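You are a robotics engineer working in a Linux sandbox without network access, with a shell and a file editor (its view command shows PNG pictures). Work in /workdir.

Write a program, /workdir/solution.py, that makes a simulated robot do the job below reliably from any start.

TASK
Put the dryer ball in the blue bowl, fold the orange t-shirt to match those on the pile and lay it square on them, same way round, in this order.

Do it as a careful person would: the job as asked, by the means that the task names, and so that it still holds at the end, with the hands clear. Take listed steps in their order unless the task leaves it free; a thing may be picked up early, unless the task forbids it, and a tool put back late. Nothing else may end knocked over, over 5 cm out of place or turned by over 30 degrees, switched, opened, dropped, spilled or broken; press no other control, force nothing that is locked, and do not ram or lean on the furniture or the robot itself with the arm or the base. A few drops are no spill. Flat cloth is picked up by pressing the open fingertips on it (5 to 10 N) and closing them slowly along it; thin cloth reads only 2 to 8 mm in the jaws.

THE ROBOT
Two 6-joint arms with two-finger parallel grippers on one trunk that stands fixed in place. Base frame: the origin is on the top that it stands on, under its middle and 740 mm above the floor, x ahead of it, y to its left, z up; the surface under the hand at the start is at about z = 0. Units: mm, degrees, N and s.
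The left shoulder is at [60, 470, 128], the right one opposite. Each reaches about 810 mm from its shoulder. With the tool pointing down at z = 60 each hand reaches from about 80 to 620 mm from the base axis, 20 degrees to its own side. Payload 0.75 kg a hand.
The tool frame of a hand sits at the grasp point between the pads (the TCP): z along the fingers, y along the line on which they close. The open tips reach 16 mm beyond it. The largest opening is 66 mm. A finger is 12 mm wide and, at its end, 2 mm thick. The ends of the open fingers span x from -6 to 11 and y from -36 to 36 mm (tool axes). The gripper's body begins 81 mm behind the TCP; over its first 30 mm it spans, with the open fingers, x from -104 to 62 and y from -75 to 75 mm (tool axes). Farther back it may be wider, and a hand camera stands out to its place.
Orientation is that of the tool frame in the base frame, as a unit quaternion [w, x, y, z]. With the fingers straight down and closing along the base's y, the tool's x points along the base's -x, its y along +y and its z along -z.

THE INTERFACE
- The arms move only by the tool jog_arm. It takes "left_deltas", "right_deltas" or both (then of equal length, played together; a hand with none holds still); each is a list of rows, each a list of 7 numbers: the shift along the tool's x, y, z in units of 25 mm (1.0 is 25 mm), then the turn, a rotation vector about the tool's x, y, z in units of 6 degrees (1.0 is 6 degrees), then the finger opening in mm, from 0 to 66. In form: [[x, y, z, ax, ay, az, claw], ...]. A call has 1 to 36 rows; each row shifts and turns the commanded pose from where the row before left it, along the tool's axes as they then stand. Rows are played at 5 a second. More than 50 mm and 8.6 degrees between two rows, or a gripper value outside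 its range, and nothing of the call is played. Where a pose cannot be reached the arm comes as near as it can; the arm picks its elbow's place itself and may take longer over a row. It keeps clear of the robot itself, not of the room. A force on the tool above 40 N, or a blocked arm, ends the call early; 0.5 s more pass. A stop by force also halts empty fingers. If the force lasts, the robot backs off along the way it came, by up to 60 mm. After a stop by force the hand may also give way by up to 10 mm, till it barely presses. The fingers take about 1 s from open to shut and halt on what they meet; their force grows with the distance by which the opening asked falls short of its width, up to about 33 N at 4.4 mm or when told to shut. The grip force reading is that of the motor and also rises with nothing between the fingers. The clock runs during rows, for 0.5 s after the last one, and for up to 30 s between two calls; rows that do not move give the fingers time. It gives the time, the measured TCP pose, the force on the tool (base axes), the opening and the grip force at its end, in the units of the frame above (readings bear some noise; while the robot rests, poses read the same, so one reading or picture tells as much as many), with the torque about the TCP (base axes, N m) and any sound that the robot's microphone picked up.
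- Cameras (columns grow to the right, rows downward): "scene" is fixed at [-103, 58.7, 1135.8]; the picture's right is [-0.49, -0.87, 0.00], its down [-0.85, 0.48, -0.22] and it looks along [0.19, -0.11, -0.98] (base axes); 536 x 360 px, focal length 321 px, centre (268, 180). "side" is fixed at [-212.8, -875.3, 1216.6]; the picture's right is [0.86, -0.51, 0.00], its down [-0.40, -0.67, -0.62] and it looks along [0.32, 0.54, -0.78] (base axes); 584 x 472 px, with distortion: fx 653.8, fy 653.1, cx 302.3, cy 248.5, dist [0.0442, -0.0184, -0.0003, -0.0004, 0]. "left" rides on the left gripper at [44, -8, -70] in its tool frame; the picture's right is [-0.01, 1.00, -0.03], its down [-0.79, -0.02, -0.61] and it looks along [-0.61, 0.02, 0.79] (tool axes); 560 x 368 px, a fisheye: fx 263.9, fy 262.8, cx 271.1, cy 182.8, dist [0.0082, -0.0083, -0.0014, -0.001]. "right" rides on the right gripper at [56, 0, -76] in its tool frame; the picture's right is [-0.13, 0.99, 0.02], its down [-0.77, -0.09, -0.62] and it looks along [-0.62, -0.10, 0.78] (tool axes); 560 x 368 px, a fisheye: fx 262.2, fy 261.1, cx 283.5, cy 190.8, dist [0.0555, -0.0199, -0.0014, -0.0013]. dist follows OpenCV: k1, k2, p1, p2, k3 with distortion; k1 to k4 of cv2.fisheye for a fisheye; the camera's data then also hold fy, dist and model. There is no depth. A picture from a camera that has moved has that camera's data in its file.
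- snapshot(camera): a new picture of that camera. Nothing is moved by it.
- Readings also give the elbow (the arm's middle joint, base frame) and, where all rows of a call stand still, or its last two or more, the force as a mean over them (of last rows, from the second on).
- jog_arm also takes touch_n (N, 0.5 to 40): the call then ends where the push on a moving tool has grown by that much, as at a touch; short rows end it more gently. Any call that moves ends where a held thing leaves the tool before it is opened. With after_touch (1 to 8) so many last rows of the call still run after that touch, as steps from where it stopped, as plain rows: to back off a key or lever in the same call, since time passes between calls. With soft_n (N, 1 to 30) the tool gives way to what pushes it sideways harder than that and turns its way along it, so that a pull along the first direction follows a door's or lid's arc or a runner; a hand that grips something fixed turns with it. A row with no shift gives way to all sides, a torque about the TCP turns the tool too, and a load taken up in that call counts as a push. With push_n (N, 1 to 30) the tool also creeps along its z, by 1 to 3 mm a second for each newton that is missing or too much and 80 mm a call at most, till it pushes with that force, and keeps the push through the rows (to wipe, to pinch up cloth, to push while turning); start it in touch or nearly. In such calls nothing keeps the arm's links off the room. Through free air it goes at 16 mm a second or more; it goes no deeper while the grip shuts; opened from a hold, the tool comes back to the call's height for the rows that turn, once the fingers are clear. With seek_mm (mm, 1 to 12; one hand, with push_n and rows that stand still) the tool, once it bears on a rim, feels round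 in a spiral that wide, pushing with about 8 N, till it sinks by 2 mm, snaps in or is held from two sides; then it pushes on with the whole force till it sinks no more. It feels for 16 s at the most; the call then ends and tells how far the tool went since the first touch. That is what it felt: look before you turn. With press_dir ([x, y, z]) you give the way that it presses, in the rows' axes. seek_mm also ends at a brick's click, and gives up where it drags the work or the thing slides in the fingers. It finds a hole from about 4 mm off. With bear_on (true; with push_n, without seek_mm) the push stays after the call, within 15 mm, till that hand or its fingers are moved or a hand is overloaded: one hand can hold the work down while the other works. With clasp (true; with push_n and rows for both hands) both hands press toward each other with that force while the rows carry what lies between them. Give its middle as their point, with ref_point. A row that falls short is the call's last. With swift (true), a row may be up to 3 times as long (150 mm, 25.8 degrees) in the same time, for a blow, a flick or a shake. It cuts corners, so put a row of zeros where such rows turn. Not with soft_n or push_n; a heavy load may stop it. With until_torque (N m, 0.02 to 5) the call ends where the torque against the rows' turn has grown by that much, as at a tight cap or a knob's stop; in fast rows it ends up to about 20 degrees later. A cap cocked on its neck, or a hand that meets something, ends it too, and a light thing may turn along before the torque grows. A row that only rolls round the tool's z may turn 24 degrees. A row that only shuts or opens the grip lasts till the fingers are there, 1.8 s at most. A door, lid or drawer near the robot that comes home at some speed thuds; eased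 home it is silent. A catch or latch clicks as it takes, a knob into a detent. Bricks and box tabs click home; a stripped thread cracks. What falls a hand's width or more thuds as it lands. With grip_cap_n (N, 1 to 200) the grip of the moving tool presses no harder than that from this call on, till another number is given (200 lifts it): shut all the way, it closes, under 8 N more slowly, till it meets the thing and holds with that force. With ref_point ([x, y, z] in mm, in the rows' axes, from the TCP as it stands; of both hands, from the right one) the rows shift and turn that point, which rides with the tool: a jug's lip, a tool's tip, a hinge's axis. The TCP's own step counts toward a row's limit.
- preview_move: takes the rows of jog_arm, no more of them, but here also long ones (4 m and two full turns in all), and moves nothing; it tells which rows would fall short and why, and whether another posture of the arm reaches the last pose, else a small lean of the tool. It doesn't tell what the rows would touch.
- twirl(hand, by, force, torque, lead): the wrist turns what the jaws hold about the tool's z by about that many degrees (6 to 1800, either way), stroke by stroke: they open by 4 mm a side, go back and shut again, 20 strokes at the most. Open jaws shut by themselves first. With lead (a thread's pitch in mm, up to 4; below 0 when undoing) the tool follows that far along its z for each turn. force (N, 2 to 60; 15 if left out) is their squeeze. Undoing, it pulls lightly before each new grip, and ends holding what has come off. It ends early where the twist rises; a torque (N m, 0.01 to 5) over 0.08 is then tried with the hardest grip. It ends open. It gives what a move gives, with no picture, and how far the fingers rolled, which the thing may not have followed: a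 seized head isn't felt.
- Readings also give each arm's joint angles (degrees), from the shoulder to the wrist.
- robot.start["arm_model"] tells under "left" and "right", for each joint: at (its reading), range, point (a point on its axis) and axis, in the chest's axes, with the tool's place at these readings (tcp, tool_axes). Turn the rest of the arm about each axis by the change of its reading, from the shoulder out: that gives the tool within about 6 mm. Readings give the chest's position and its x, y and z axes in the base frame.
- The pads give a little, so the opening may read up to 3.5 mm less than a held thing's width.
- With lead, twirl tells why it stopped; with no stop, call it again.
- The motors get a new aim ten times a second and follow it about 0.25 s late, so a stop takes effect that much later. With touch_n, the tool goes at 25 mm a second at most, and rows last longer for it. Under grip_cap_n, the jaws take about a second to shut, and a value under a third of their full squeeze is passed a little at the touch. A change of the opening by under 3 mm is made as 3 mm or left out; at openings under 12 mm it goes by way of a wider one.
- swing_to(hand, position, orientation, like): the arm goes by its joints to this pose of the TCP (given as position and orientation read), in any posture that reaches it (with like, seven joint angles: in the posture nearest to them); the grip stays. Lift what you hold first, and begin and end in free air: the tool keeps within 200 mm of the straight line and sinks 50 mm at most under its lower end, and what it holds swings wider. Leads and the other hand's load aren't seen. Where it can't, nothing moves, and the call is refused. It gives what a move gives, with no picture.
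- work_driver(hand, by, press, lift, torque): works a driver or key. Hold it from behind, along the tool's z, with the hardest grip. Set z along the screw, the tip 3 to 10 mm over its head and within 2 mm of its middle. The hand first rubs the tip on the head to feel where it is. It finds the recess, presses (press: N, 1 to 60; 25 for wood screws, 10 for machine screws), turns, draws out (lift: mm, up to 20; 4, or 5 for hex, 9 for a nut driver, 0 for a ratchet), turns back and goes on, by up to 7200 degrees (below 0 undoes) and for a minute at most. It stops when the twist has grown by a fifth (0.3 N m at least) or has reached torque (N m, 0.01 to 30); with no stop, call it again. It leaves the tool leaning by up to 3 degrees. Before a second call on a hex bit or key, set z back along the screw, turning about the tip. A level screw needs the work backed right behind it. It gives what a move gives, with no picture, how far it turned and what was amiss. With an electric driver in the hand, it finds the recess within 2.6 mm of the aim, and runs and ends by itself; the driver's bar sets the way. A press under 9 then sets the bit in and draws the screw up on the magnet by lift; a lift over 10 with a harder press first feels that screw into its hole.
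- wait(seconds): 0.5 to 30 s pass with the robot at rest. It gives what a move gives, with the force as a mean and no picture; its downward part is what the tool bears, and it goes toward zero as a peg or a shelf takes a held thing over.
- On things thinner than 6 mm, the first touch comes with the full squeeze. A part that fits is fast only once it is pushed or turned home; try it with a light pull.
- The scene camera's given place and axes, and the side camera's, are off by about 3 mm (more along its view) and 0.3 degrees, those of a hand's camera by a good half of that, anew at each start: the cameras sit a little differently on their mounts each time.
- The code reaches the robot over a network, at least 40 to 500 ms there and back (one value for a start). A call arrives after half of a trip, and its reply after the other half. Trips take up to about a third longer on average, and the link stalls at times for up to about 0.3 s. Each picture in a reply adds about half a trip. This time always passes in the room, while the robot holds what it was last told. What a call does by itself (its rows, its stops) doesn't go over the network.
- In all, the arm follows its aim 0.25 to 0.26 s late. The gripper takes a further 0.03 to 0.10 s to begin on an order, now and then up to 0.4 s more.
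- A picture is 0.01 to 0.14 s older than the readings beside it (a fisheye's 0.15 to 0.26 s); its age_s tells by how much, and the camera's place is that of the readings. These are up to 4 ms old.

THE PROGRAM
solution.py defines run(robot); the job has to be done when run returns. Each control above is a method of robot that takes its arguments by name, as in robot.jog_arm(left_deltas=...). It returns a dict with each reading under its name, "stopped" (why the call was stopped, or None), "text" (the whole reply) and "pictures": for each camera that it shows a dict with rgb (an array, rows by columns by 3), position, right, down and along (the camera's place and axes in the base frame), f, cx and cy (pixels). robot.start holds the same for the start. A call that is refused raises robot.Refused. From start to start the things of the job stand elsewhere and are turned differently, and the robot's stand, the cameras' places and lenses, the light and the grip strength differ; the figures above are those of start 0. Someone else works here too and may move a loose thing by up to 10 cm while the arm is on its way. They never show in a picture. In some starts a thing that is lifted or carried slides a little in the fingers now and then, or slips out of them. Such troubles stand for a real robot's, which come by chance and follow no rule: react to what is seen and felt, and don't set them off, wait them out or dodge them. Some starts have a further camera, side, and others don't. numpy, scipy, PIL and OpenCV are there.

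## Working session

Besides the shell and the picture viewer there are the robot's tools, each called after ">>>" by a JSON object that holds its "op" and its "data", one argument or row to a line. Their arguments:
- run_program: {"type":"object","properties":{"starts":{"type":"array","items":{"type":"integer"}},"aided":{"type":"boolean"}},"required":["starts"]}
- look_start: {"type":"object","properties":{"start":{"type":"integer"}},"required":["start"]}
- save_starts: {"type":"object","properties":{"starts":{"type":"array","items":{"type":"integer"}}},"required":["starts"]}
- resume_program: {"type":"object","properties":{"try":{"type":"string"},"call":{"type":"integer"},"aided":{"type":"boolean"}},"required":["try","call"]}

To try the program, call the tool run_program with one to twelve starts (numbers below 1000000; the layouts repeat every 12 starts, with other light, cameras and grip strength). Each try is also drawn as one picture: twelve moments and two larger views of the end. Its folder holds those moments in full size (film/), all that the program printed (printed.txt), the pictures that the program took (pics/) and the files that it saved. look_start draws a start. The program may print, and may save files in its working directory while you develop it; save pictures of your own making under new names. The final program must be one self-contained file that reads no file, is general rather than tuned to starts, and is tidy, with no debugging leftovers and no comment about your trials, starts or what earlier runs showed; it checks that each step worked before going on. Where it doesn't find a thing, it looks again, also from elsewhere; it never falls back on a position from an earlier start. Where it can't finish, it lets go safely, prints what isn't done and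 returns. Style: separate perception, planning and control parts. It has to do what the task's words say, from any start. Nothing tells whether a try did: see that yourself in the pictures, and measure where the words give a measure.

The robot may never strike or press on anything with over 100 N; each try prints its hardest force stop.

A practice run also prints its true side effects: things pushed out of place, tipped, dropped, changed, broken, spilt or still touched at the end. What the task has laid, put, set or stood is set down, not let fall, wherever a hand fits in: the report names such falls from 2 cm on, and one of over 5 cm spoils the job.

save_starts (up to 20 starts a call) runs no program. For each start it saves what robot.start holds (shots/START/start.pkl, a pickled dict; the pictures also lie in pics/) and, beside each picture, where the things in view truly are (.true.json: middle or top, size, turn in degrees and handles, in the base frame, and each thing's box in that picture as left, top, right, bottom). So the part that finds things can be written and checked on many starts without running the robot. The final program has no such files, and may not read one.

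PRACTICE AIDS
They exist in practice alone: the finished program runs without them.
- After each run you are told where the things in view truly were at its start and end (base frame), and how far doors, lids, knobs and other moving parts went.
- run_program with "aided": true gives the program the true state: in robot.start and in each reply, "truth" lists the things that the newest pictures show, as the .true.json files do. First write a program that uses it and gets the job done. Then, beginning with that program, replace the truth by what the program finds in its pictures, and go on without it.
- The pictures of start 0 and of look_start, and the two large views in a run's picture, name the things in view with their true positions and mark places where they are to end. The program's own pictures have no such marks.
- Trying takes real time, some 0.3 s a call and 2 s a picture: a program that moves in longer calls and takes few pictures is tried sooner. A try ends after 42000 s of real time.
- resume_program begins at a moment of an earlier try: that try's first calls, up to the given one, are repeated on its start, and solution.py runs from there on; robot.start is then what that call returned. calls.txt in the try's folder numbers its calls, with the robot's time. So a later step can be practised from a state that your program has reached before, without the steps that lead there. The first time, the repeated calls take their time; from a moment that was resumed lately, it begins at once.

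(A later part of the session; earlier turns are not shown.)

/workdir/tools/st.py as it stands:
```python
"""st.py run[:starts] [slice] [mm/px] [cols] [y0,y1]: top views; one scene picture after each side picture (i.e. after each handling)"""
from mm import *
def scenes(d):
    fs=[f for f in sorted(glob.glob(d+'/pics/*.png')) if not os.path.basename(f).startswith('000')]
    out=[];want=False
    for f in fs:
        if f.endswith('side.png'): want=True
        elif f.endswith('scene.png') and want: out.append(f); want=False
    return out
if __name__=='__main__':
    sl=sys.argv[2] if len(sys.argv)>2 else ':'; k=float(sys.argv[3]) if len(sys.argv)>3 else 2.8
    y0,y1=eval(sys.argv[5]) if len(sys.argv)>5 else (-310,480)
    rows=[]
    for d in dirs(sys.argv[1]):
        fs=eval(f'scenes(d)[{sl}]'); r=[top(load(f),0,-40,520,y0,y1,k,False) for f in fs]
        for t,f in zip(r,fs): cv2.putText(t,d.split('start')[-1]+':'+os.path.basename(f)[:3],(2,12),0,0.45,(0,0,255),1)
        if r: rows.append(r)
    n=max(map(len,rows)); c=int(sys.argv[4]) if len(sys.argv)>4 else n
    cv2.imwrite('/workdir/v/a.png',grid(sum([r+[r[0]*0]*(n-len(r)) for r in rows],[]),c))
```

>>> {"op": "run_program", "data": {
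  "starts": [204,205,206,207,208,209,210,211,212,213,214,215],
  "aided": true
}}

```text
start 204: the program ran to its end; ended at 176 s after 101 calls; force stops 0; side effects: none; picture: runs/017_start204/film.png
truly, at the start (base frame, mm): dryer ball middle [100.0, 258.0, 27.0], turned 71.0 degrees; blue bowl top [272.0, -494.0, 3.0], turned 97.0 degrees; orange t-shirt middle [270.0, -110.0, 20.0], its own corners (two of the hem, then the upper outer ends) [[311.0, -109.0, 2.0], [319.0, -85.0, 1.0], [238.0, -19.0, 1.0], [392.0, -172.0, 1.0]], the middle of its top edge [281.0, -158.0, 1.0], 28% lying open; folded t-shirt middle [336.0, 383.0, 51.0], turned 91.0 degrees; folded t-shirt middle [328.0, 375.0, 30.0], turned 92.0 degrees; folded t-shirt middle [334.0, 384.0, 10.0], turned 89.0 degrees; enamel bowl middle [272.0, -494.0, 19.0], turned 97.0 degrees; side brush middle [265.0, 832.0, 41.0], turned 88.0 degrees
truly, at the end (base frame, mm): dryer ball middle [282.0, -492.0, 31.0], turned -20.0 degrees; blue bowl top [272.0, -494.0, 3.0], turned 97.0 degrees; orange t-shirt middle [334.0, 15.0, 7.0], its own corners (two of the hem, then the upper outer ends) [[132.0, -76.0, 22.0], [144.0, 48.0, 17.0], [464.0, 79.0, 6.0], [462.0, -16.0, 5.0]], the middle of its top edge [504.0, 16.0, -42.0], 53% lying open; folded t-shirt middle [328.0, 375.0, 30.0], turned 92.0 degrees; folded t-shirt middle [336.0, 383.0, 51.0], turned 91.0 degrees; folded t-shirt middle [334.0, 384.0, 10.0], turned 89.0 degrees
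FAIL Slip('a move was cut short (stopped in row 6 (right hand): the held thing left the tool; t

start 205: the program ran to its end; ended at 235 s after 131 calls; force stops 0; side effects: none; picture: runs/017_start205/film.png
truly, at the start (base frame, mm): dryer ball middle [56.0, 200.0, 26.0], turned -123.0 degrees; blue bowl top [237.0, -402.0, 3.0], turned 83.0 degrees; orange t-shirt middle [157.0, -86.0, 20.0], its own corners (two of the hem, then the upper outer ends) [[199.0, -91.0, 2.0], [209.0, -69.0, 0.0], [139.0, 8.0, 0.0], [269.0, -166.0, 1.0]], the middle of its top edge [161.0, -135.0, 0.0], 28% lying open; enamel bowl middle [237.0, -402.0, 20.0], turned 83.0 degrees; folded t-shirt middle [291.0, 293.0, 51.0], turned 96.0 degrees; folded t-shirt middle [285.0, 283.0, 30.0], turned 97.0 degrees; folded t-shirt middle [289.0, 289.0, 9.0], turned 95.0 degrees; side brush middle [284.0, 767.0, 39.0], turned 84.0 degrees
truly, at the end (base frame, mm): dryer ball middle [237.0, -403.0, 30.0], turned -130.0 degrees; blue bowl top [237.0, -402.0, 3.0], turned 83.0 degrees; orange t-shirt middle [297.0, 279.0, 74.0], its own corners (two of the hem, then the upper outer ends) [[228.0, 213.0, 63.0], [294.0, 374.0, 65.0], [239.0, 247.0, 68.0], [203.0, 299.0, 62.0]], the middle of its top edge [169.0, 277.0, 48.0], 32% lying open; enamel bowl middle [237.0, -402.0, 20.0], turned 83.0 degrees; folded t-shirt middle [290.0, 279.0, 51.0], turned 92.0 degrees; folded t-shirt middle [283.0, 269.0, 30.0], turned 93.0 degrees; folded t-shirt middle [288.0, 275.0, 9.0], turned 90.0 degrees; side brush middle [284.0, 767.0, 39.0], turned 84.0 degrees; side brush middle [125.0, 784.0, 39.0], turned 84.0 degrees

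start 206: the program ran to its end; ended at 296 s after 143 calls; force stops 0; side effects: none; picture: runs/017_start206/film.png
truly, at the start (base frame, mm): dryer ball middle [105.0, 292.0, 21.0], turned 118.0 degrees; blue bowl top [294.0, -416.0, -2.0], turned 52.0 degrees; orange t-shirt middle [205.0, -49.0, 15.0], its own corners (two of the hem, then the upper outer ends) [[239.0, -72.0, -4.0], [259.0, -58.0, -4.0], [233.0, 43.0, -5.0], [267.0, -171.0, -4.0]], the middle of its top edge [185.0, -94.0, -5.0], 29% lying open; enamel bowl middle [294.0, -416.0, 13.0], turned 52.0 degrees; folded t-shirt middle [301.0, 358.0, 46.0], turned 93.0 degrees; folded t-shirt middle [294.0, 351.0, 25.0], turned 95.0 degrees; folded t-shirt middle [300.0, 360.0, 4.0], turned 92.0 degrees
truly, at the end (base frame, mm): dryer ball middle [291.0, -414.0, 25.0], turned 41.0 degrees; blue bowl top [294.0, -416.0, -2.0], turned 52.0 degrees; orange t-shirt middle [293.0, 346.0, 66.0], its own corners (two of the hem, then the upper outer ends) [[237.0, 238.0, 5.0], [237.0, 422.0, 67.0], [240.0, 320.0, 66.0], [203.0, 319.0, 63.0]], the middle of its top edge [180.0, 347.0, 33.0], 34% lying open; folded t-shirt middle [304.0, 352.0, 46.0], turned 96.0 degrees; enamel bowl middle [294.0, -416.0, 13.0], turned 52.0 degrees; folded t-shirt middle [298.0, 343.0, 25.0], turned 97.0 degrees; folded t-shirt middle [302.0, 347.0, 4.0], turned 94.0 degrees; side brush middle [196.0, 818.0, 36.0], turned 92.0 degrees

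start 207: the program ran to its end; ended at 300 s after 129 calls; force stops 0; side effects: none; picture: runs/017_start207/film.png
truly, at the start (base frame, mm): dryer ball middle [18.0, 328.0, 21.0], turned -59.0 degrees; blue bowl top [158.0, -292.0, 0.0], turned 103.0 degrees; orange t-shirt middle [242.0, -38.0, 17.0], its own corners (two of the hem, then the upper outer ends) [[281.0, -51.0, -1.0], [296.0, -32.0, -2.0], [244.0, 59.0, -3.0], [334.0, -139.0, -2.0]], the middle of its top edge [235.0, -86.0, -3.0], 29% lying open; folded t-shirt middle [233.0, 254.0, 48.0], turned 107.0 degrees; folded t-shirt middle [229.0, 243.0, 27.0], turned 108.0 degrees; folded t-shirt middle [232.0, 250.0, 6.0], turned 105.0 degrees; enamel bowl middle [158.0, -292.0, 17.0], turned 103.0 degrees
truly, at the end (base frame, mm): dryer ball middle [154.0, -295.0, 25.0], turned -63.0 degrees; blue bowl top [158.0, -292.0, 0.0], turned 103.0 degrees; orange t-shirt middle [294.0, 216.0, 50.0], its own corners (two of the hem, then the upper outer ends) [[196.0, 124.0, 59.0], [147.0, 306.0, 68.0], [368.0, 171.0, 56.0], [309.0, 98.0, -3.0]], the middle of its top edge [425.0, 146.0, 0.0], 41% lying open; folded t-shirt middle [233.0, 252.0, 48.0], turned 105.0 degrees; folded t-shirt middle [228.0, 243.0, 27.0], turned 108.0 degrees; folded t-shirt middle [232.0, 250.0, 6.0], turned 105.0 degrees; enamel bowl middle [158.0, -292.0, 17.0], turned 103.0 degrees; side brush middle [139.0, 863.0, 34.0], turned 95.0 degrees

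start 208: the program ran to its end; ended at 232 s after 116 calls; force stops 0; side effects: child tee is still touched; picture: runs/017_start208/film.png
truly, at the start (base frame, mm): dryer ball middle [73.0, 311.0, 24.0], turned 72.0 degrees; blue bowl top [357.0, -252.0, 4.0], turned 75.0 degrees; orange t-shirt middle [249.0, 45.0, 21.0], its own corners (two of the hem, then the upper outer ends) [[280.0, 17.0, 2.0], [301.0, 28.0, 1.0], [290.0, 132.0, 1.0], [293.0, -85.0, 2.0]], the middle of its top edge [224.0, 3.0, 1.0], 28% lying open; folded t-shirt middle [284.0, 332.0, 52.0], turned 89.0 degrees; enamel bowl middle [357.0, -252.0, 20.0], turned 75.0 degrees; folded t-shirt middle [276.0, 326.0, 31.0], turned 90.0 degrees; folded t-shirt middle [283.0, 334.0, 10.0], turned 88.0 degrees
truly, at the end (base frame, mm): dryer ball middle [359.0, -250.0, 28.0], turned 30.0 degrees; blue bowl top [356.0, -252.0, 4.0], turned 75.0 degrees; orange t-shirt middle [367.0, 19.0, 26.0], its own corners (two of the hem, then the upper outer ends) [[426.0, -33.0, 18.0], [405.0, 66.0, 18.0], [385.0, -45.0, 13.0], [405.0, 69.0, 16.0]], the middle of its top edge [496.0, 27.0, -16.0], 27% lying open; enamel bowl middle [356.0, -252.0, 20.0], turned 75.0 degrees; folded t-shirt middle [277.0, 298.0, 31.0], turned 89.0 degrees; folded t-shirt middle [284.0, 304.0, 52.0], turned 88.0 degrees; folded t-shirt middle [285.0, 306.0, 10.0], turned 86.0 degrees
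FAIL Slip('a move was cut short (stopped in row 5 (right hand): the held thing left the tool; t

start 209: the program ran to its end; ended at 268 s after 130 calls; force stops 0; side effects: none; picture: runs/017_start209/film.png
truly, at the start (base frame, mm): dryer ball middle [72.0, 268.0, 24.0], turned 17.0 degrees; blue bowl top [266.0, -323.0, 2.0], turned 69.0 degrees; orange t-shirt middle [296.0, -90.0, 18.0], its own corners (two of the hem, then the upper outer ends) [[328.0, -117.0, 0.0], [349.0, -104.0, -1.0], [333.0, -1.0, -1.0], [346.0, -218.0, -1.0]], the middle of its top edge [272.0, -133.0, -1.0], 29% lying open; enamel bowl middle [266.0, -323.0, 17.0], turned 69.0 degrees; folded t-shirt middle [307.0, 313.0, 50.0], turned 84.0 degrees; folded t-shirt middle [301.0, 312.0, 28.0], turned 85.0 degrees; folded t-shirt middle [308.0, 320.0, 8.0], turned 82.0 degrees
truly, at the end (base frame, mm): dryer ball middle [273.0, -317.0, 27.0], turned -22.0 degrees; blue bowl top [266.0, -323.0, 2.0], turned 69.0 degrees; orange t-shirt middle [266.0, 350.0, 65.0], its own corners (two of the hem, then the upper outer ends) [[192.0, 307.0, 64.0], [279.0, 404.0, 49.0], [233.0, 348.0, 94.0], [154.0, 257.0, -1.0]], the middle of its top edge [210.0, 401.0, 4.0], 26% lying open; folded t-shirt middle [304.0, 297.0, 50.0], turned 84.0 degrees; enamel bowl middle [266.0, -323.0, 17.0], turned 69.0 degrees; folded t-shirt middle [299.0, 296.0, 28.0], turned 86.0 degrees; folded t-shirt middle [305.0, 303.0, 8.0], turned 83.0 degrees; side brush middle [228.0, 833.0, 35.0], turned 89.0 degrees

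start 210: the program ran to its end; ended at 322 s after 137 calls; force stops 0; side effects: none; picture: runs/017_start210/film.png
truly, at the start (base frame, mm): dryer ball middle [23.0, 187.0, 17.0], turned -88.0 degrees; blue bowl top [365.0, -310.0, -6.0], turned 94.0 degrees; orange t-shirt middle [180.0, -134.0, 11.0], its own corners (two of the hem, then the upper outer ends) [[211.0, -162.0, -7.0], [232.0, -150.0, -8.0], [219.0, -46.0, -9.0], [226.0, -264.0, -8.0]], the middle of its top edge [155.0, -177.0, -8.0], 28% lying open; enamel bowl middle [365.0, -310.0, 11.0], turned 94.0 degrees; folded t-shirt middle [312.0, 358.0, 42.0], turned 102.0 degrees; folded t-shirt middle [307.0, 350.0, 21.0], turned 103.0 degrees; folded t-shirt middle [311.0, 355.0, 0.0], turned 100.0 degrees
truly, at the end (base frame, mm): dryer ball middle [368.0, -307.0, 21.0], turned -128.0 degrees; blue bowl top [365.0, -310.0, -6.0], turned 94.0 degrees; orange t-shirt middle [369.0, 288.0, 39.0], its own corners (two of the hem, then the upper outer ends) [[242.0, 314.0, 71.0], [261.0, 438.0, 65.0], [347.0, 236.0, 1.0], [452.0, 266.0, 12.0]], the middle of its top edge [443.0, 176.0, -8.0], 37% lying open; folded t-shirt middle [306.0, 354.0, 42.0], turned 102.0 degrees; folded t-shirt middle [304.0, 347.0, 21.0], turned 103.0 degrees; folded t-shirt middle [308.0, 351.0, 0.0], turned 100.0 degrees; enamel bowl middle [365.0, -310.0, 11.0], turned 94.0 degrees; side brush middle [273.0, 803.0, 33.0], turned 87.0 degrees; side brush middle [113.0, 812.0, 33.0], turned 87.0 degrees

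start 211: the program ran to its end; ended at 269 s after 138 calls; force stops 0; side effects: child tee is still touched; picture: runs/017_start211/film.png
truly, at the start (base frame, mm): dryer ball middle [33.0, 269.0, 16.0], turned -140.0 degrees; blue bowl top [150.0, -222.0, -6.0], turned 103.0 degrees; orange t-shirt middle [242.0, 55.0, 11.0], its own corners (two of the hem, then the upper outer ends) [[281.0, 40.0, -7.0], [297.0, 59.0, -8.0], [248.0, 151.0, -9.0], [330.0, -50.0, -8.0]], the middle of its top edge [233.0, 7.0, -8.0], 29% lying open; folded t-shirt middle [318.0, 385.0, 42.0], turned 100.0 degrees; folded t-shirt middle [312.0, 374.0, 21.0], turned 101.0 degrees; folded t-shirt middle [316.0, 382.0, 0.0], turned 98.0 degrees; enamel bowl middle [150.0, -222.0, 9.0], turned 103.0 degrees
truly, at the end (base frame, mm): dryer ball middle [146.0, -232.0, 20.0], turned -137.0 degrees; blue bowl top [150.0, -222.0, -6.0], turned 103.0 degrees; orange t-shirt middle [224.0, 432.0, 45.0], its own corners (two of the hem, then the upper outer ends) [[149.0, 339.0, -3.0], [221.0, 438.0, 55.0], [207.0, 451.0, 16.0], [133.0, 377.0, -3.0]], the middle of its top edge [197.0, 379.0, 6.0], 18% lying open; folded t-shirt middle [322.0, 369.0, 42.0], turned 101.0 degrees; folded t-shirt middle [314.0, 360.0, 21.0], turned 104.0 degrees; folded t-shirt middle [319.0, 365.0, 0.0], turned 102.0 degrees; enamel bowl middle [150.0, -222.0, 9.0], turned 103.0 degrees

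start 212: the program ran to its end; ended at 297 s after 136 calls; force stops 0; side effects: child tee is still touched; picture: runs/017_start212/film.png
truly, at the start (base frame, mm): dryer ball middle [11.0, 204.0, 25.0], turned -77.0 degrees; blue bowl top [224.0, -253.0, 3.0], turned 101.0 degrees; orange t-shirt middle [243.0, 22.0, 20.0], its own corners (two of the hem, then the upper outer ends) [[284.0, 13.0, 1.0], [297.0, 34.0, 0.0], [236.0, 118.0, 0.0], [346.0, -69.0, 1.0]], the middle of its top edge [242.0, -27.0, 0.0], 29% lying open; enamel bowl middle [224.0, -253.0, 19.0], turned 101.0 degrees; folded t-shirt middle [305.0, 393.0, 51.0], turned 89.0 degrees; folded t-shirt middle [297.0, 386.0, 30.0], turned 90.0 degrees; folded t-shirt middle [305.0, 394.0, 9.0], turned 88.0 degrees
truly, at the end (base frame, mm): dryer ball middle [222.0, -254.0, 29.0], turned -63.0 degrees; blue bowl top [224.0, -253.0, 3.0], turned 101.0 degrees; orange t-shirt middle [273.0, 385.0, 70.0], its own corners (two of the hem, then the upper outer ends) [[205.0, 288.0, 26.0], [237.0, 459.0, 65.0], [188.0, 419.0, 56.0], [185.0, 332.0, 39.0]], the middle of its top edge [174.0, 402.0, 24.0], 34% lying open; folded t-shirt middle [304.0, 382.0, 51.0], turned 90.0 degrees; folded t-shirt middle [296.0, 375.0, 30.0], turned 91.0 degrees; folded t-shirt middle [302.0, 381.0, 9.0], turned 88.0 degrees; enamel bowl middle [224.0, -253.0, 19.0], turned 101.0 degrees; side brush middle [245.0, 907.0, 40.0], turned 88.0 degrees

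start 213: the program ran to its end; ended at 255 s after 146 calls; force stops 0; side effects: none; picture: runs/017_start213/film.png
truly, at the start (base frame, mm): dryer ball middle [-4.0, 279.0, 23.0], turned 82.0 degrees; blue bowl top [240.0, -349.0, 2.0], turned 61.0 degrees; orange t-shirt middle [230.0, 13.0, 19.0], its own corners (two of the hem, then the upper outer ends) [[270.0, 0.0, 1.0], [285.0, 20.0, -1.0], [231.0, 109.0, -1.0], [325.0, -87.0, 0.0]], the middle of its top edge [225.0, -36.0, -1.0], 29% lying open; folded t-shirt middle [204.0, 274.0, 50.0], turned 92.0 degrees; folded t-shirt middle [196.0, 268.0, 29.0], turned 93.0 degrees; enamel bowl middle [240.0, -349.0, 18.0], turned 61.0 degrees; folded t-shirt middle [204.0, 277.0, 8.0], turned 90.0 degrees
truly, at the end (base frame, mm): dryer ball middle [226.0, -340.0, 27.0], turned 96.0 degrees; blue bowl top [237.0, -347.0, 2.0], turned 61.0 degrees; orange t-shirt middle [280.0, 214.0, 49.0], its own corners (two of the hem, then the upper outer ends) [[182.0, 235.0, 73.0], [142.0, 324.0, 82.0], [299.0, 152.0, 14.0], [355.0, 168.0, 19.0]], the middle of its top edge [378.0, 107.0, 0.0], 40% lying open; enamel bowl middle [237.0, -347.0, 18.0], turned 61.0 degrees; folded t-shirt middle [203.0, 274.0, 50.0], turned 92.0 degrees; folded t-shirt middle [196.0, 268.0, 29.0], turned 93.0 degrees; folded t-shirt middle [204.0, 277.0, 8.0], turned 90.0 degrees; side brush middle [192.0, 840.0, 39.0], turned 91.0 degrees

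start 214: the program ran to its end; ended at 225 s after 116 calls; force stops 0; side effects: child tee is still touched; picture: runs/017_start214/film.png
truly, at the start (base frame, mm): dryer ball middle [-5.0, 331.0, 19.0], turned 40.0 degrees; blue bowl top [257.0, -308.0, -2.0], turned 53.0 degrees; orange t-shirt middle [179.0, -21.0, 15.0], its own corners (two of the hem, then the upper outer ends) [[221.0, -27.0, -3.0], [232.0, -6.0, -4.0], [165.0, 74.0, -5.0], [289.0, -104.0, -4.0]], the middle of its top edge [182.0, -70.0, -4.0], 29% lying open; enamel bowl middle [257.0, -308.0, 15.0], turned 53.0 degrees; folded t-shirt middle [281.0, 317.0, 46.0], turned 80.0 degrees; folded t-shirt middle [275.0, 320.0, 25.0], turned 81.0 degrees; folded t-shirt middle [282.0, 324.0, 4.0], turned 79.0 degrees
truly, at the end (base frame, mm): dryer ball middle [251.0, -301.0, 23.0], turned 82.0 degrees; blue bowl top [256.0, -307.0, -2.0], turned 53.0 degrees; orange t-shirt middle [385.0, -21.0, 16.0], its own corners (two of the hem, then the upper outer ends) [[448.0, -83.0, 10.0], [452.0, 23.0, 5.0], [408.0, -63.0, 9.0], [421.0, 32.0, 12.0]], the middle of its top edge [497.0, -37.0, -38.0], 27% lying open; enamel bowl middle [256.0, -307.0, 15.0], turned 53.0 degrees; folded t-shirt middle [275.0, 320.0, 25.0], turned 81.0 degrees; folded t-shirt middle [281.0, 317.0, 46.0], turned 80.0 degrees; folded t-shirt middle [282.0, 324.0, 4.0], turned 79.0 degrees
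FAIL Slip('a move was cut short (stopped in row 5 (right hand): the held thing left the tool; t

start 215: the program ran to its end; ended at 239 s after 118 calls; force stops 0; side effects: none; picture: runs/017_start215/film.png
truly, at the start (base frame, mm): dryer ball middle [52.0, 163.0, 23.0], turned 119.0 degrees; blue bowl top [221.0, -325.0, 0.0], turned 64.0 degrees; orange t-shirt middle [160.0, -83.0, 17.0], its own corners (two of the hem, then the upper outer ends) [[192.0, -110.0, -1.0], [213.0, -98.0, -3.0], [197.0, 6.0, -3.0], [210.0, -211.0, -2.0]], the middle of its top edge [136.0, -127.0, -3.0], 29% lying open; enamel bowl middle [221.0, -325.0, 17.0], turned 64.0 degrees; folded t-shirt middle [272.0, 296.0, 48.0], turned 105.0 degrees; folded t-shirt middle [267.0, 287.0, 27.0], turned 106.0 degrees; folded t-shirt middle [271.0, 292.0, 6.0], turned 104.0 degrees
truly, at the end (base frame, mm): dryer ball middle [219.0, -333.0, 27.0], turned 123.0 degrees; blue bowl top [221.0, -325.0, 0.0], turned 63.0 degrees; orange t-shirt middle [304.0, -7.0, 11.0], its own corners (two of the hem, then the upper outer ends) [[218.0, -90.0, 10.0], [355.0, -27.0, 21.0], [339.0, -52.0, 14.0], [350.0, 40.0, 12.0]], the middle of its top edge [438.0, -44.0, -2.0], 31% lying open; folded t-shirt middle [272.0, 296.0, 48.0], turned 105.0 degrees; folded t-shirt middle [271.0, 292.0, 6.0], turned 104.0 degrees; folded t-shirt middle [267.0, 287.0, 27.0], turned 106.0 degrees; enamel bowl middle [221.0, -325.0, 17.0], turned 63.0 degrees; side brush middle [192.0, 838.0, 34.0], turned 91.0 degrees
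FAIL Setback('a move was cut short (out of reach)')
```

```bash
cd /workdir/tools; rm -f ../v/a.png; python3 st.py 017:204,205,206,207,208,209 1: 2.5 6 -260,500
```

```text
(no output)
```

View /workdir/v/a.png

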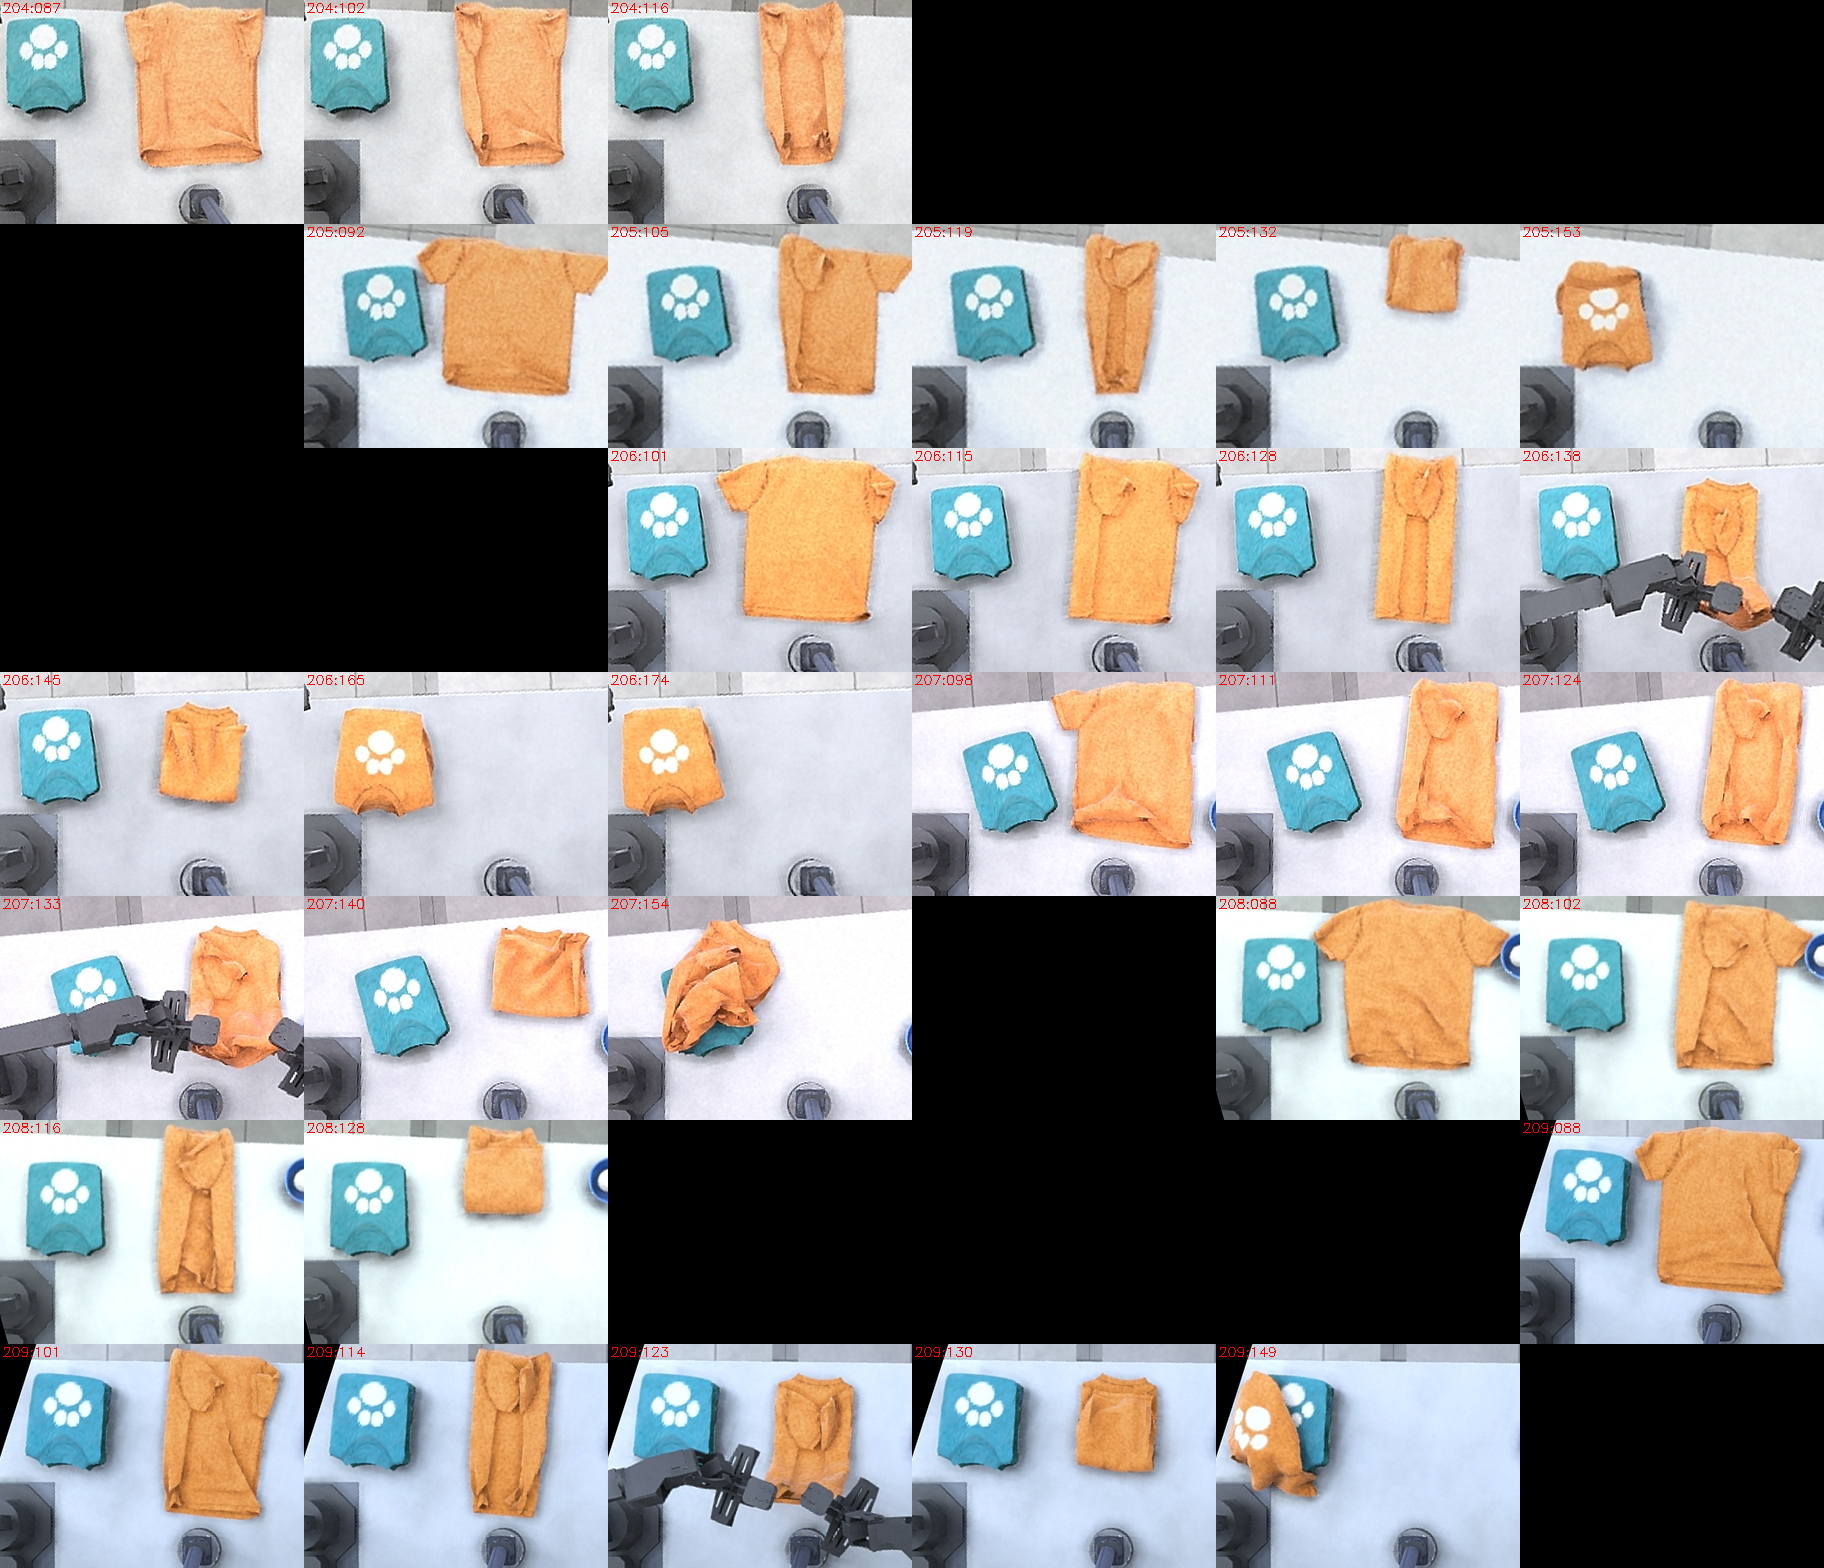

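```bash
cd /workdir/tools; rm -f ../v/a.png; python3 st.py 017:210,211,212,213,214,215 1: 2.9 7 -260,500; cd ..; for s in 204 205 206 208 209 211 212 214 215; do echo == $s; grep -E "take/pinch|/lay|go |!!|parcel|final|collar" runs/017_start$s/log.txt | tail -7 | sed 's/np.float64//g; s/\([0-9]\.[0-9]\)[0-9]*/\1/g' | cut -c1-135; done
```

```text
== 204
[89 158s/712] handle/lay l[142 -53 10] e[ 3 1 -8] F[ 1 -8 3] w3.2 L24 | r[445 -19 25] e[ 0 -1 3] F[-1 0 4] w2.5 L16
[91 160s/739] lay/let_go l[142 -54 11] e[ 3 0 -7] F[ 0 -6 2] w23.8 L25 | r[445 -20 21] e[ 0 -1 -1] F[-10 -16 -1] w23.5 L16
[92 161s/752] lay/let_go l[140 -40 41] e[ 2 3 -18] F[ 2 -10 -2] w24.2 L24 | r[438 -19 43] e[ -1 -4 -21] F[ 0 2 -5] w23.5 L17
[100 174s/806] take/pinch l[131 57 8] e[ 3 -2 6] F[-3 7 16] w0.0 L29 | r[135 -49 8] e[0 2 7] F[-4 -8 12] w2.0 L29
[101 176s/828] run/go l[130 66 113] e[ 0 5 -92] F[ 1 -2 2] w0.0 L26 | r[137 -56 115] e[ 2 -4 -90] F[ 0 -2 -1] w0.0 L27
   !! ['stopped in row 6 (right hand): the held thing left the tool; the commanded pose is now the measured one']
    rig.move(H.paths); rig.picture('side'); loc=F.to_local(Shirt([rig.picture('scene')]).outline.points); log('collar',F.point(loc[:,0]
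== 205
[120 211s/986] take/pinch l[328 54 6] e[-2 -2 6] F[-5 5 11] w7.6 L15 | r[318 -74 12] e[ 0 7 12] F[-6 -5 14] w7.0 L40
[121 219s/1105] handle/lay l[247 349 189] e[-129 -4 111] F[-4 0 -3] w3.5 L17 | r[260 209 186] e[-121 -3 109] F[1 2 2] w4.8 L48
[122 221s/1146] handle/lay l[371 352 79] e[-5 0 1] F[-8 1 0] w3.6 L30 | r[368 221 83] e[-14 9 5] F[-4 -1 7] w4.7 L57
[124 223s/1176] lay/let_go l[373 353 79] e[-4 1 1] F[-6 1 0] w23.6 L30 | r[378 217 79] e[-4 4 1] F[ -9 -12 3] w23.8 L57
[125 224s/1194] lay/let_go l[384 357 112] e[-3 -1 -6] F[-2 0 -4] w23.6 L31 | r[381 193 82] e[ 1 1 -27] F[11 17 -2] w23.6 L54
final Box(frame=F([283.4 277.7],4.6), length=(258.1), width=(211.3))
[129 232s/1204] run/go l[287 315 370] e[-3 2 0] F[-4 3 -4] w65.7 L20
== 206
[128 254s/1127] take/pinch l[225 82 7] e[-5 -7 11] F[-5 5 11] w4.2 L15 | r[209 -66 11] e[-2 6 11] F[-5 -7 16] w7.5 L41
[129 262s/1217] handle/lay l[240 382 213] e[-153 5 137] F[-4 1 -3] w4.1 L15 | r[244 222 210] e[-149 3 131] F[2 4 3] w2.0 L53
[130 266s/1256] handle/lay l[393 375 78] e[-4 -2 0] F[-10 0 0] w3.9 L29 | r[387 220 76] e[-6 1 -2] F[ -7 -10 4] w1.9 L65
[132 268s/1285] lay/let_go l[394 375 77] e[-2 -2 0] F[-2 1 1] w24.0 L29 | r[394 220 76] e[ 0 0 -2] F[-1 -2 3] w24.0 L65
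[133 270s/1297] lay/let_go l[404 381 108] e[-4 -2 -9] F[-2 0 -5] w24.0 L30 | r[392 196 80] e[ -1 0 -26] F[12 15 -5] w24.0 L64
final Box(frame=F([277.4 292.6],-3.3), length=(245.6), width=(231.7))
[137 279s/1305] run/go l[298 339 366] e[ 0 4 -4] F[-1 0 -4] w66.0 L19
== 208
[102 201s/934] lay/let_go l[459 76 25] e[-2 -1 -3] F[ 7 -4 1] w23.7 L53 | r[457 -73 30] e[-1 0 2] F[-15 -8 1] w24.0 L52
[103 203s/951] lay/let_go l[473 90 46] e[ -2 0 -16] F[-3 1 -4] w23.7 L53 | r[468 -86 44] e[ -4 0 -17] F[ 5 2 -5] w24.0 L52
parcel Box(frame=F([389.5   1.8],-2.3), length=(216.2), width=(199.7))
[115 229s/1040] take/pinch l[305 79 5] e[-3 -7 10] F[-6 5 13] w7.2 L16 | r[303 -69 10] e[-1 5 14] F[-6 -5 15] w8.4 L42
[116 232s/1084] handle/lay l[307 87 80] e[ -76 -287 0] F[-1 1 -1] w6.6 L14 | r[301 -79 84] e[ -73 -298 7] F[0 0 0] w0.0 L39
   !! ['stopped in row 5 (right hand): the held thing left the tool; the commanded pose is now the measured one']
    sh=do(sh,stacking2(sh,parcel,pile,L if k%3==1 else parcel.length) if k%3 else stacking(sh,parcel,pile),12,4,z=75); log('final',box_
== 209
[116 233s/1083] take/pinch l[234 65 9] e[-2 -6 13] F[-5 7 15] w6.2 L16 | r[223 -80 12] e[ 3 6 15] F[-4 -5 16] w0.0 L44
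[117 241s/1182] handle/lay l[259 380 211] e[-153 15 133] F[-6 0 -3] w5.9 L17 | r[253 219 209] e[-145 10 132] F[ -5 -15 -4] w0.0 L50
[118 244s/1223] handle/lay l[408 365 77] e[-5 0 -1] F[-9 2 0] w5.9 L30 | r[402 208 82] e[2 0 4] F[0 0 4] w0.0 L57
[120 246s/1241] lay/let_go l[409 366 77] e[-4 1 -1] F[-9 1 1] w23.8 L30 | r[402 208 81] e[1 0 3] F[1 2 3] w24.1 L57
[121 247s/1252] lay/let_go l[421 370 112] e[-4 0 -5] F[-6 1 -3] w23.8 L31 | r[397 187 89] e[ -1 -1 -20] F[10 16 -2] w24.1 L56
final Box(frame=F([261.8 354.1],17.1), length=(308.5), width=(178.1))
[128 264s/1265] run/go l[308 338 366] e[-3 7 -4] F[-2 1 -6] w65.7 L21
== 211
[123 230s/1131] take/pinch l[300 99 6] e[-1 -5 10] F[-7 6 11] w2.2 L14 | r[321 -51 13] e[ 0 4 13] F[-6 -6 12] w0.0 L40
[124 238s/1218] handle/lay l[290 367 176] e[-114 -1 99] F[-6 1 -4] w2.1 L19 | r[296 205 177] e[-111 1 101] F[3 6 4] w0.0 L51
[125 241s/1245] handle/lay l[402 367 79] e[-3 -1 1] F[-10 0 0] w2.1 L31 | r[405 206 78] e[-2 0 1] F[-6 -8 3] w0.0 L60
[127 242s/1264] lay/let_go l[402 367 79] e[-3 0 1] F[-7 1 -1] w24.1 L31 | r[405 207 77] e[-3 1 -1] F[3 5 2] w24.0 L60
[128 244s/1276] lay/let_go l[414 373 113] e[-2 0 -4] F[-5 0 -3] w24.1 L31 | r[401 186 87] e[ -3 1 -21] F[12 17 -4] w24.0 L59
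final Box(frame=F([247.7 363.3],14.0), length=(283.9), width=(163.8))
[132 252s/1355] run/go l[316 324 369] e[-1 4 -1] F[-6 2 -7] w65.9 L19
== 212
[121 255s/1132] take/pinch l[232 83 7] e[-3 -5 11] F[-3 2 13] w2.0 L16 | r[223 -50 12] e[-1 9 13] F[-6 -5 13] w2.4 L43
[122 263s/1205] handle/lay l[233 403 221] e[-171 32 141] F[-4 1 -3] w1.9 L18 | r[214 260 223] e[-165 30 143] F[-3 -6 0] w1.9 L62
[123 266s/1240] handle/lay l[401 370 79] e[-3 0 1] F[-8 1 0] w1.9 L32 | r[375 232 82] e[-3 4 5] F[0 1 4] w1.9 L61
[125 268s/1260] lay/let_go l[402 370 78] e[-2 0 1] F[-8 1 -1] w23.9 L32 | r[378 230 78] e[0 1 0] F[ -8 -12 2] w23.9 L61
[126 270s/1276] lay/let_go l[414 373 114] e[-2 -1 -3] F[-6 0 -2] w23.9 L33 | r[375 208 87] e[ 0 2 -21] F[10 16 -3] w23.9 L60
final Box(frame=F([264.9 314.2],-14.1), length=(251.9), width=(266.7))
[130 279s/1285] run/go l[294 354 368] e[ 0 5 -2] F[ 0 0 -4] w66.0 L21
== 214
[106 205s/927] lay/let_go l[466 27 31] e[-2 -1 3] F[-14 8 2] w24.1 L51 | r[ 453 -118 28] e[-2 -1 0] F[-9 -5 1] w24.3 L33
[107 207s/950] lay/let_go l[476 44 44] e[ -3 0 -18] F[ 2 -2 -5] w24.1 L51 | r[ 458 -129 52] e[ -4 0 -15] F[ 1 2 -5] w24.3 L33
parcel Box(frame=F([391.4 -38.5],-8.9), length=(214.8), width=(197.3))
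[115 222s/1024] take/pinch l[317 48 7] e[-2 -5 13] F[-6 7 11] w5.2 L16 | r[299 -96 11] e[ 0 7 15] F[-8 -6 15] w0.0 L44
[116 225s/1071] handle/lay l[317 56 81] e[ -57 -323 4] F[-2 2 -1] w4.5 L14 | r[ 296 -106 85] e[ -58 -330 9] F[-1 0 0] w0.0 L40
   !! ['stopped in row 5 (right hand): the held thing left the tool; the commanded pose is now the measured one']
    sh=do(sh,stacking2(sh,parcel,pile,L if k%3==1 else parcel.length) if k%3 else stacking(sh,parcel,pile),12,4,z=75); log('final',box_
== 215
[107 219s/985] run/go l[117 32 194] e[ 1 2 -11] F[ 1 -2 -5] w1.9 L26 | r[106 -90 194] e[ 1 -1 -11] F[-1 2 -6] w0.0 L27
collar [453.2 -50.9   0. ]
[110 224s/1055] go/lay l[404 5 31] e[-1 -1 3] F[-14 11 2] w1.9 L47 | r[ 393 -113 28] e[-3 -1 0] F[-8 -6 1] w0.0 L34
[112 226s/1080] lay/let_go l[406 4 30] e[ 0 -2 2] F[-1 1 2] w23.9 L47 | r[ 394 -112 28] e[-3 0 0] F[-9 -4 1] w23.9 L34
[113 228s/1093] lay/let_go l[419 18 46] e[ -1 0 -16] F[ 0 0 -4] w23.9 L48 | r[ 399 -125 53] e[ -4 0 -13] F[ 1 0 -6] w23.9 L35
parcel Box(frame=F([319.7 -32.8],-18.4), length=(236.1), width=(229.8))
   !! ["left hand out of reach, approached as far as the arm can: row 3 (row 3: the arm would meet the robot's body; short by 8.0 mm an
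```

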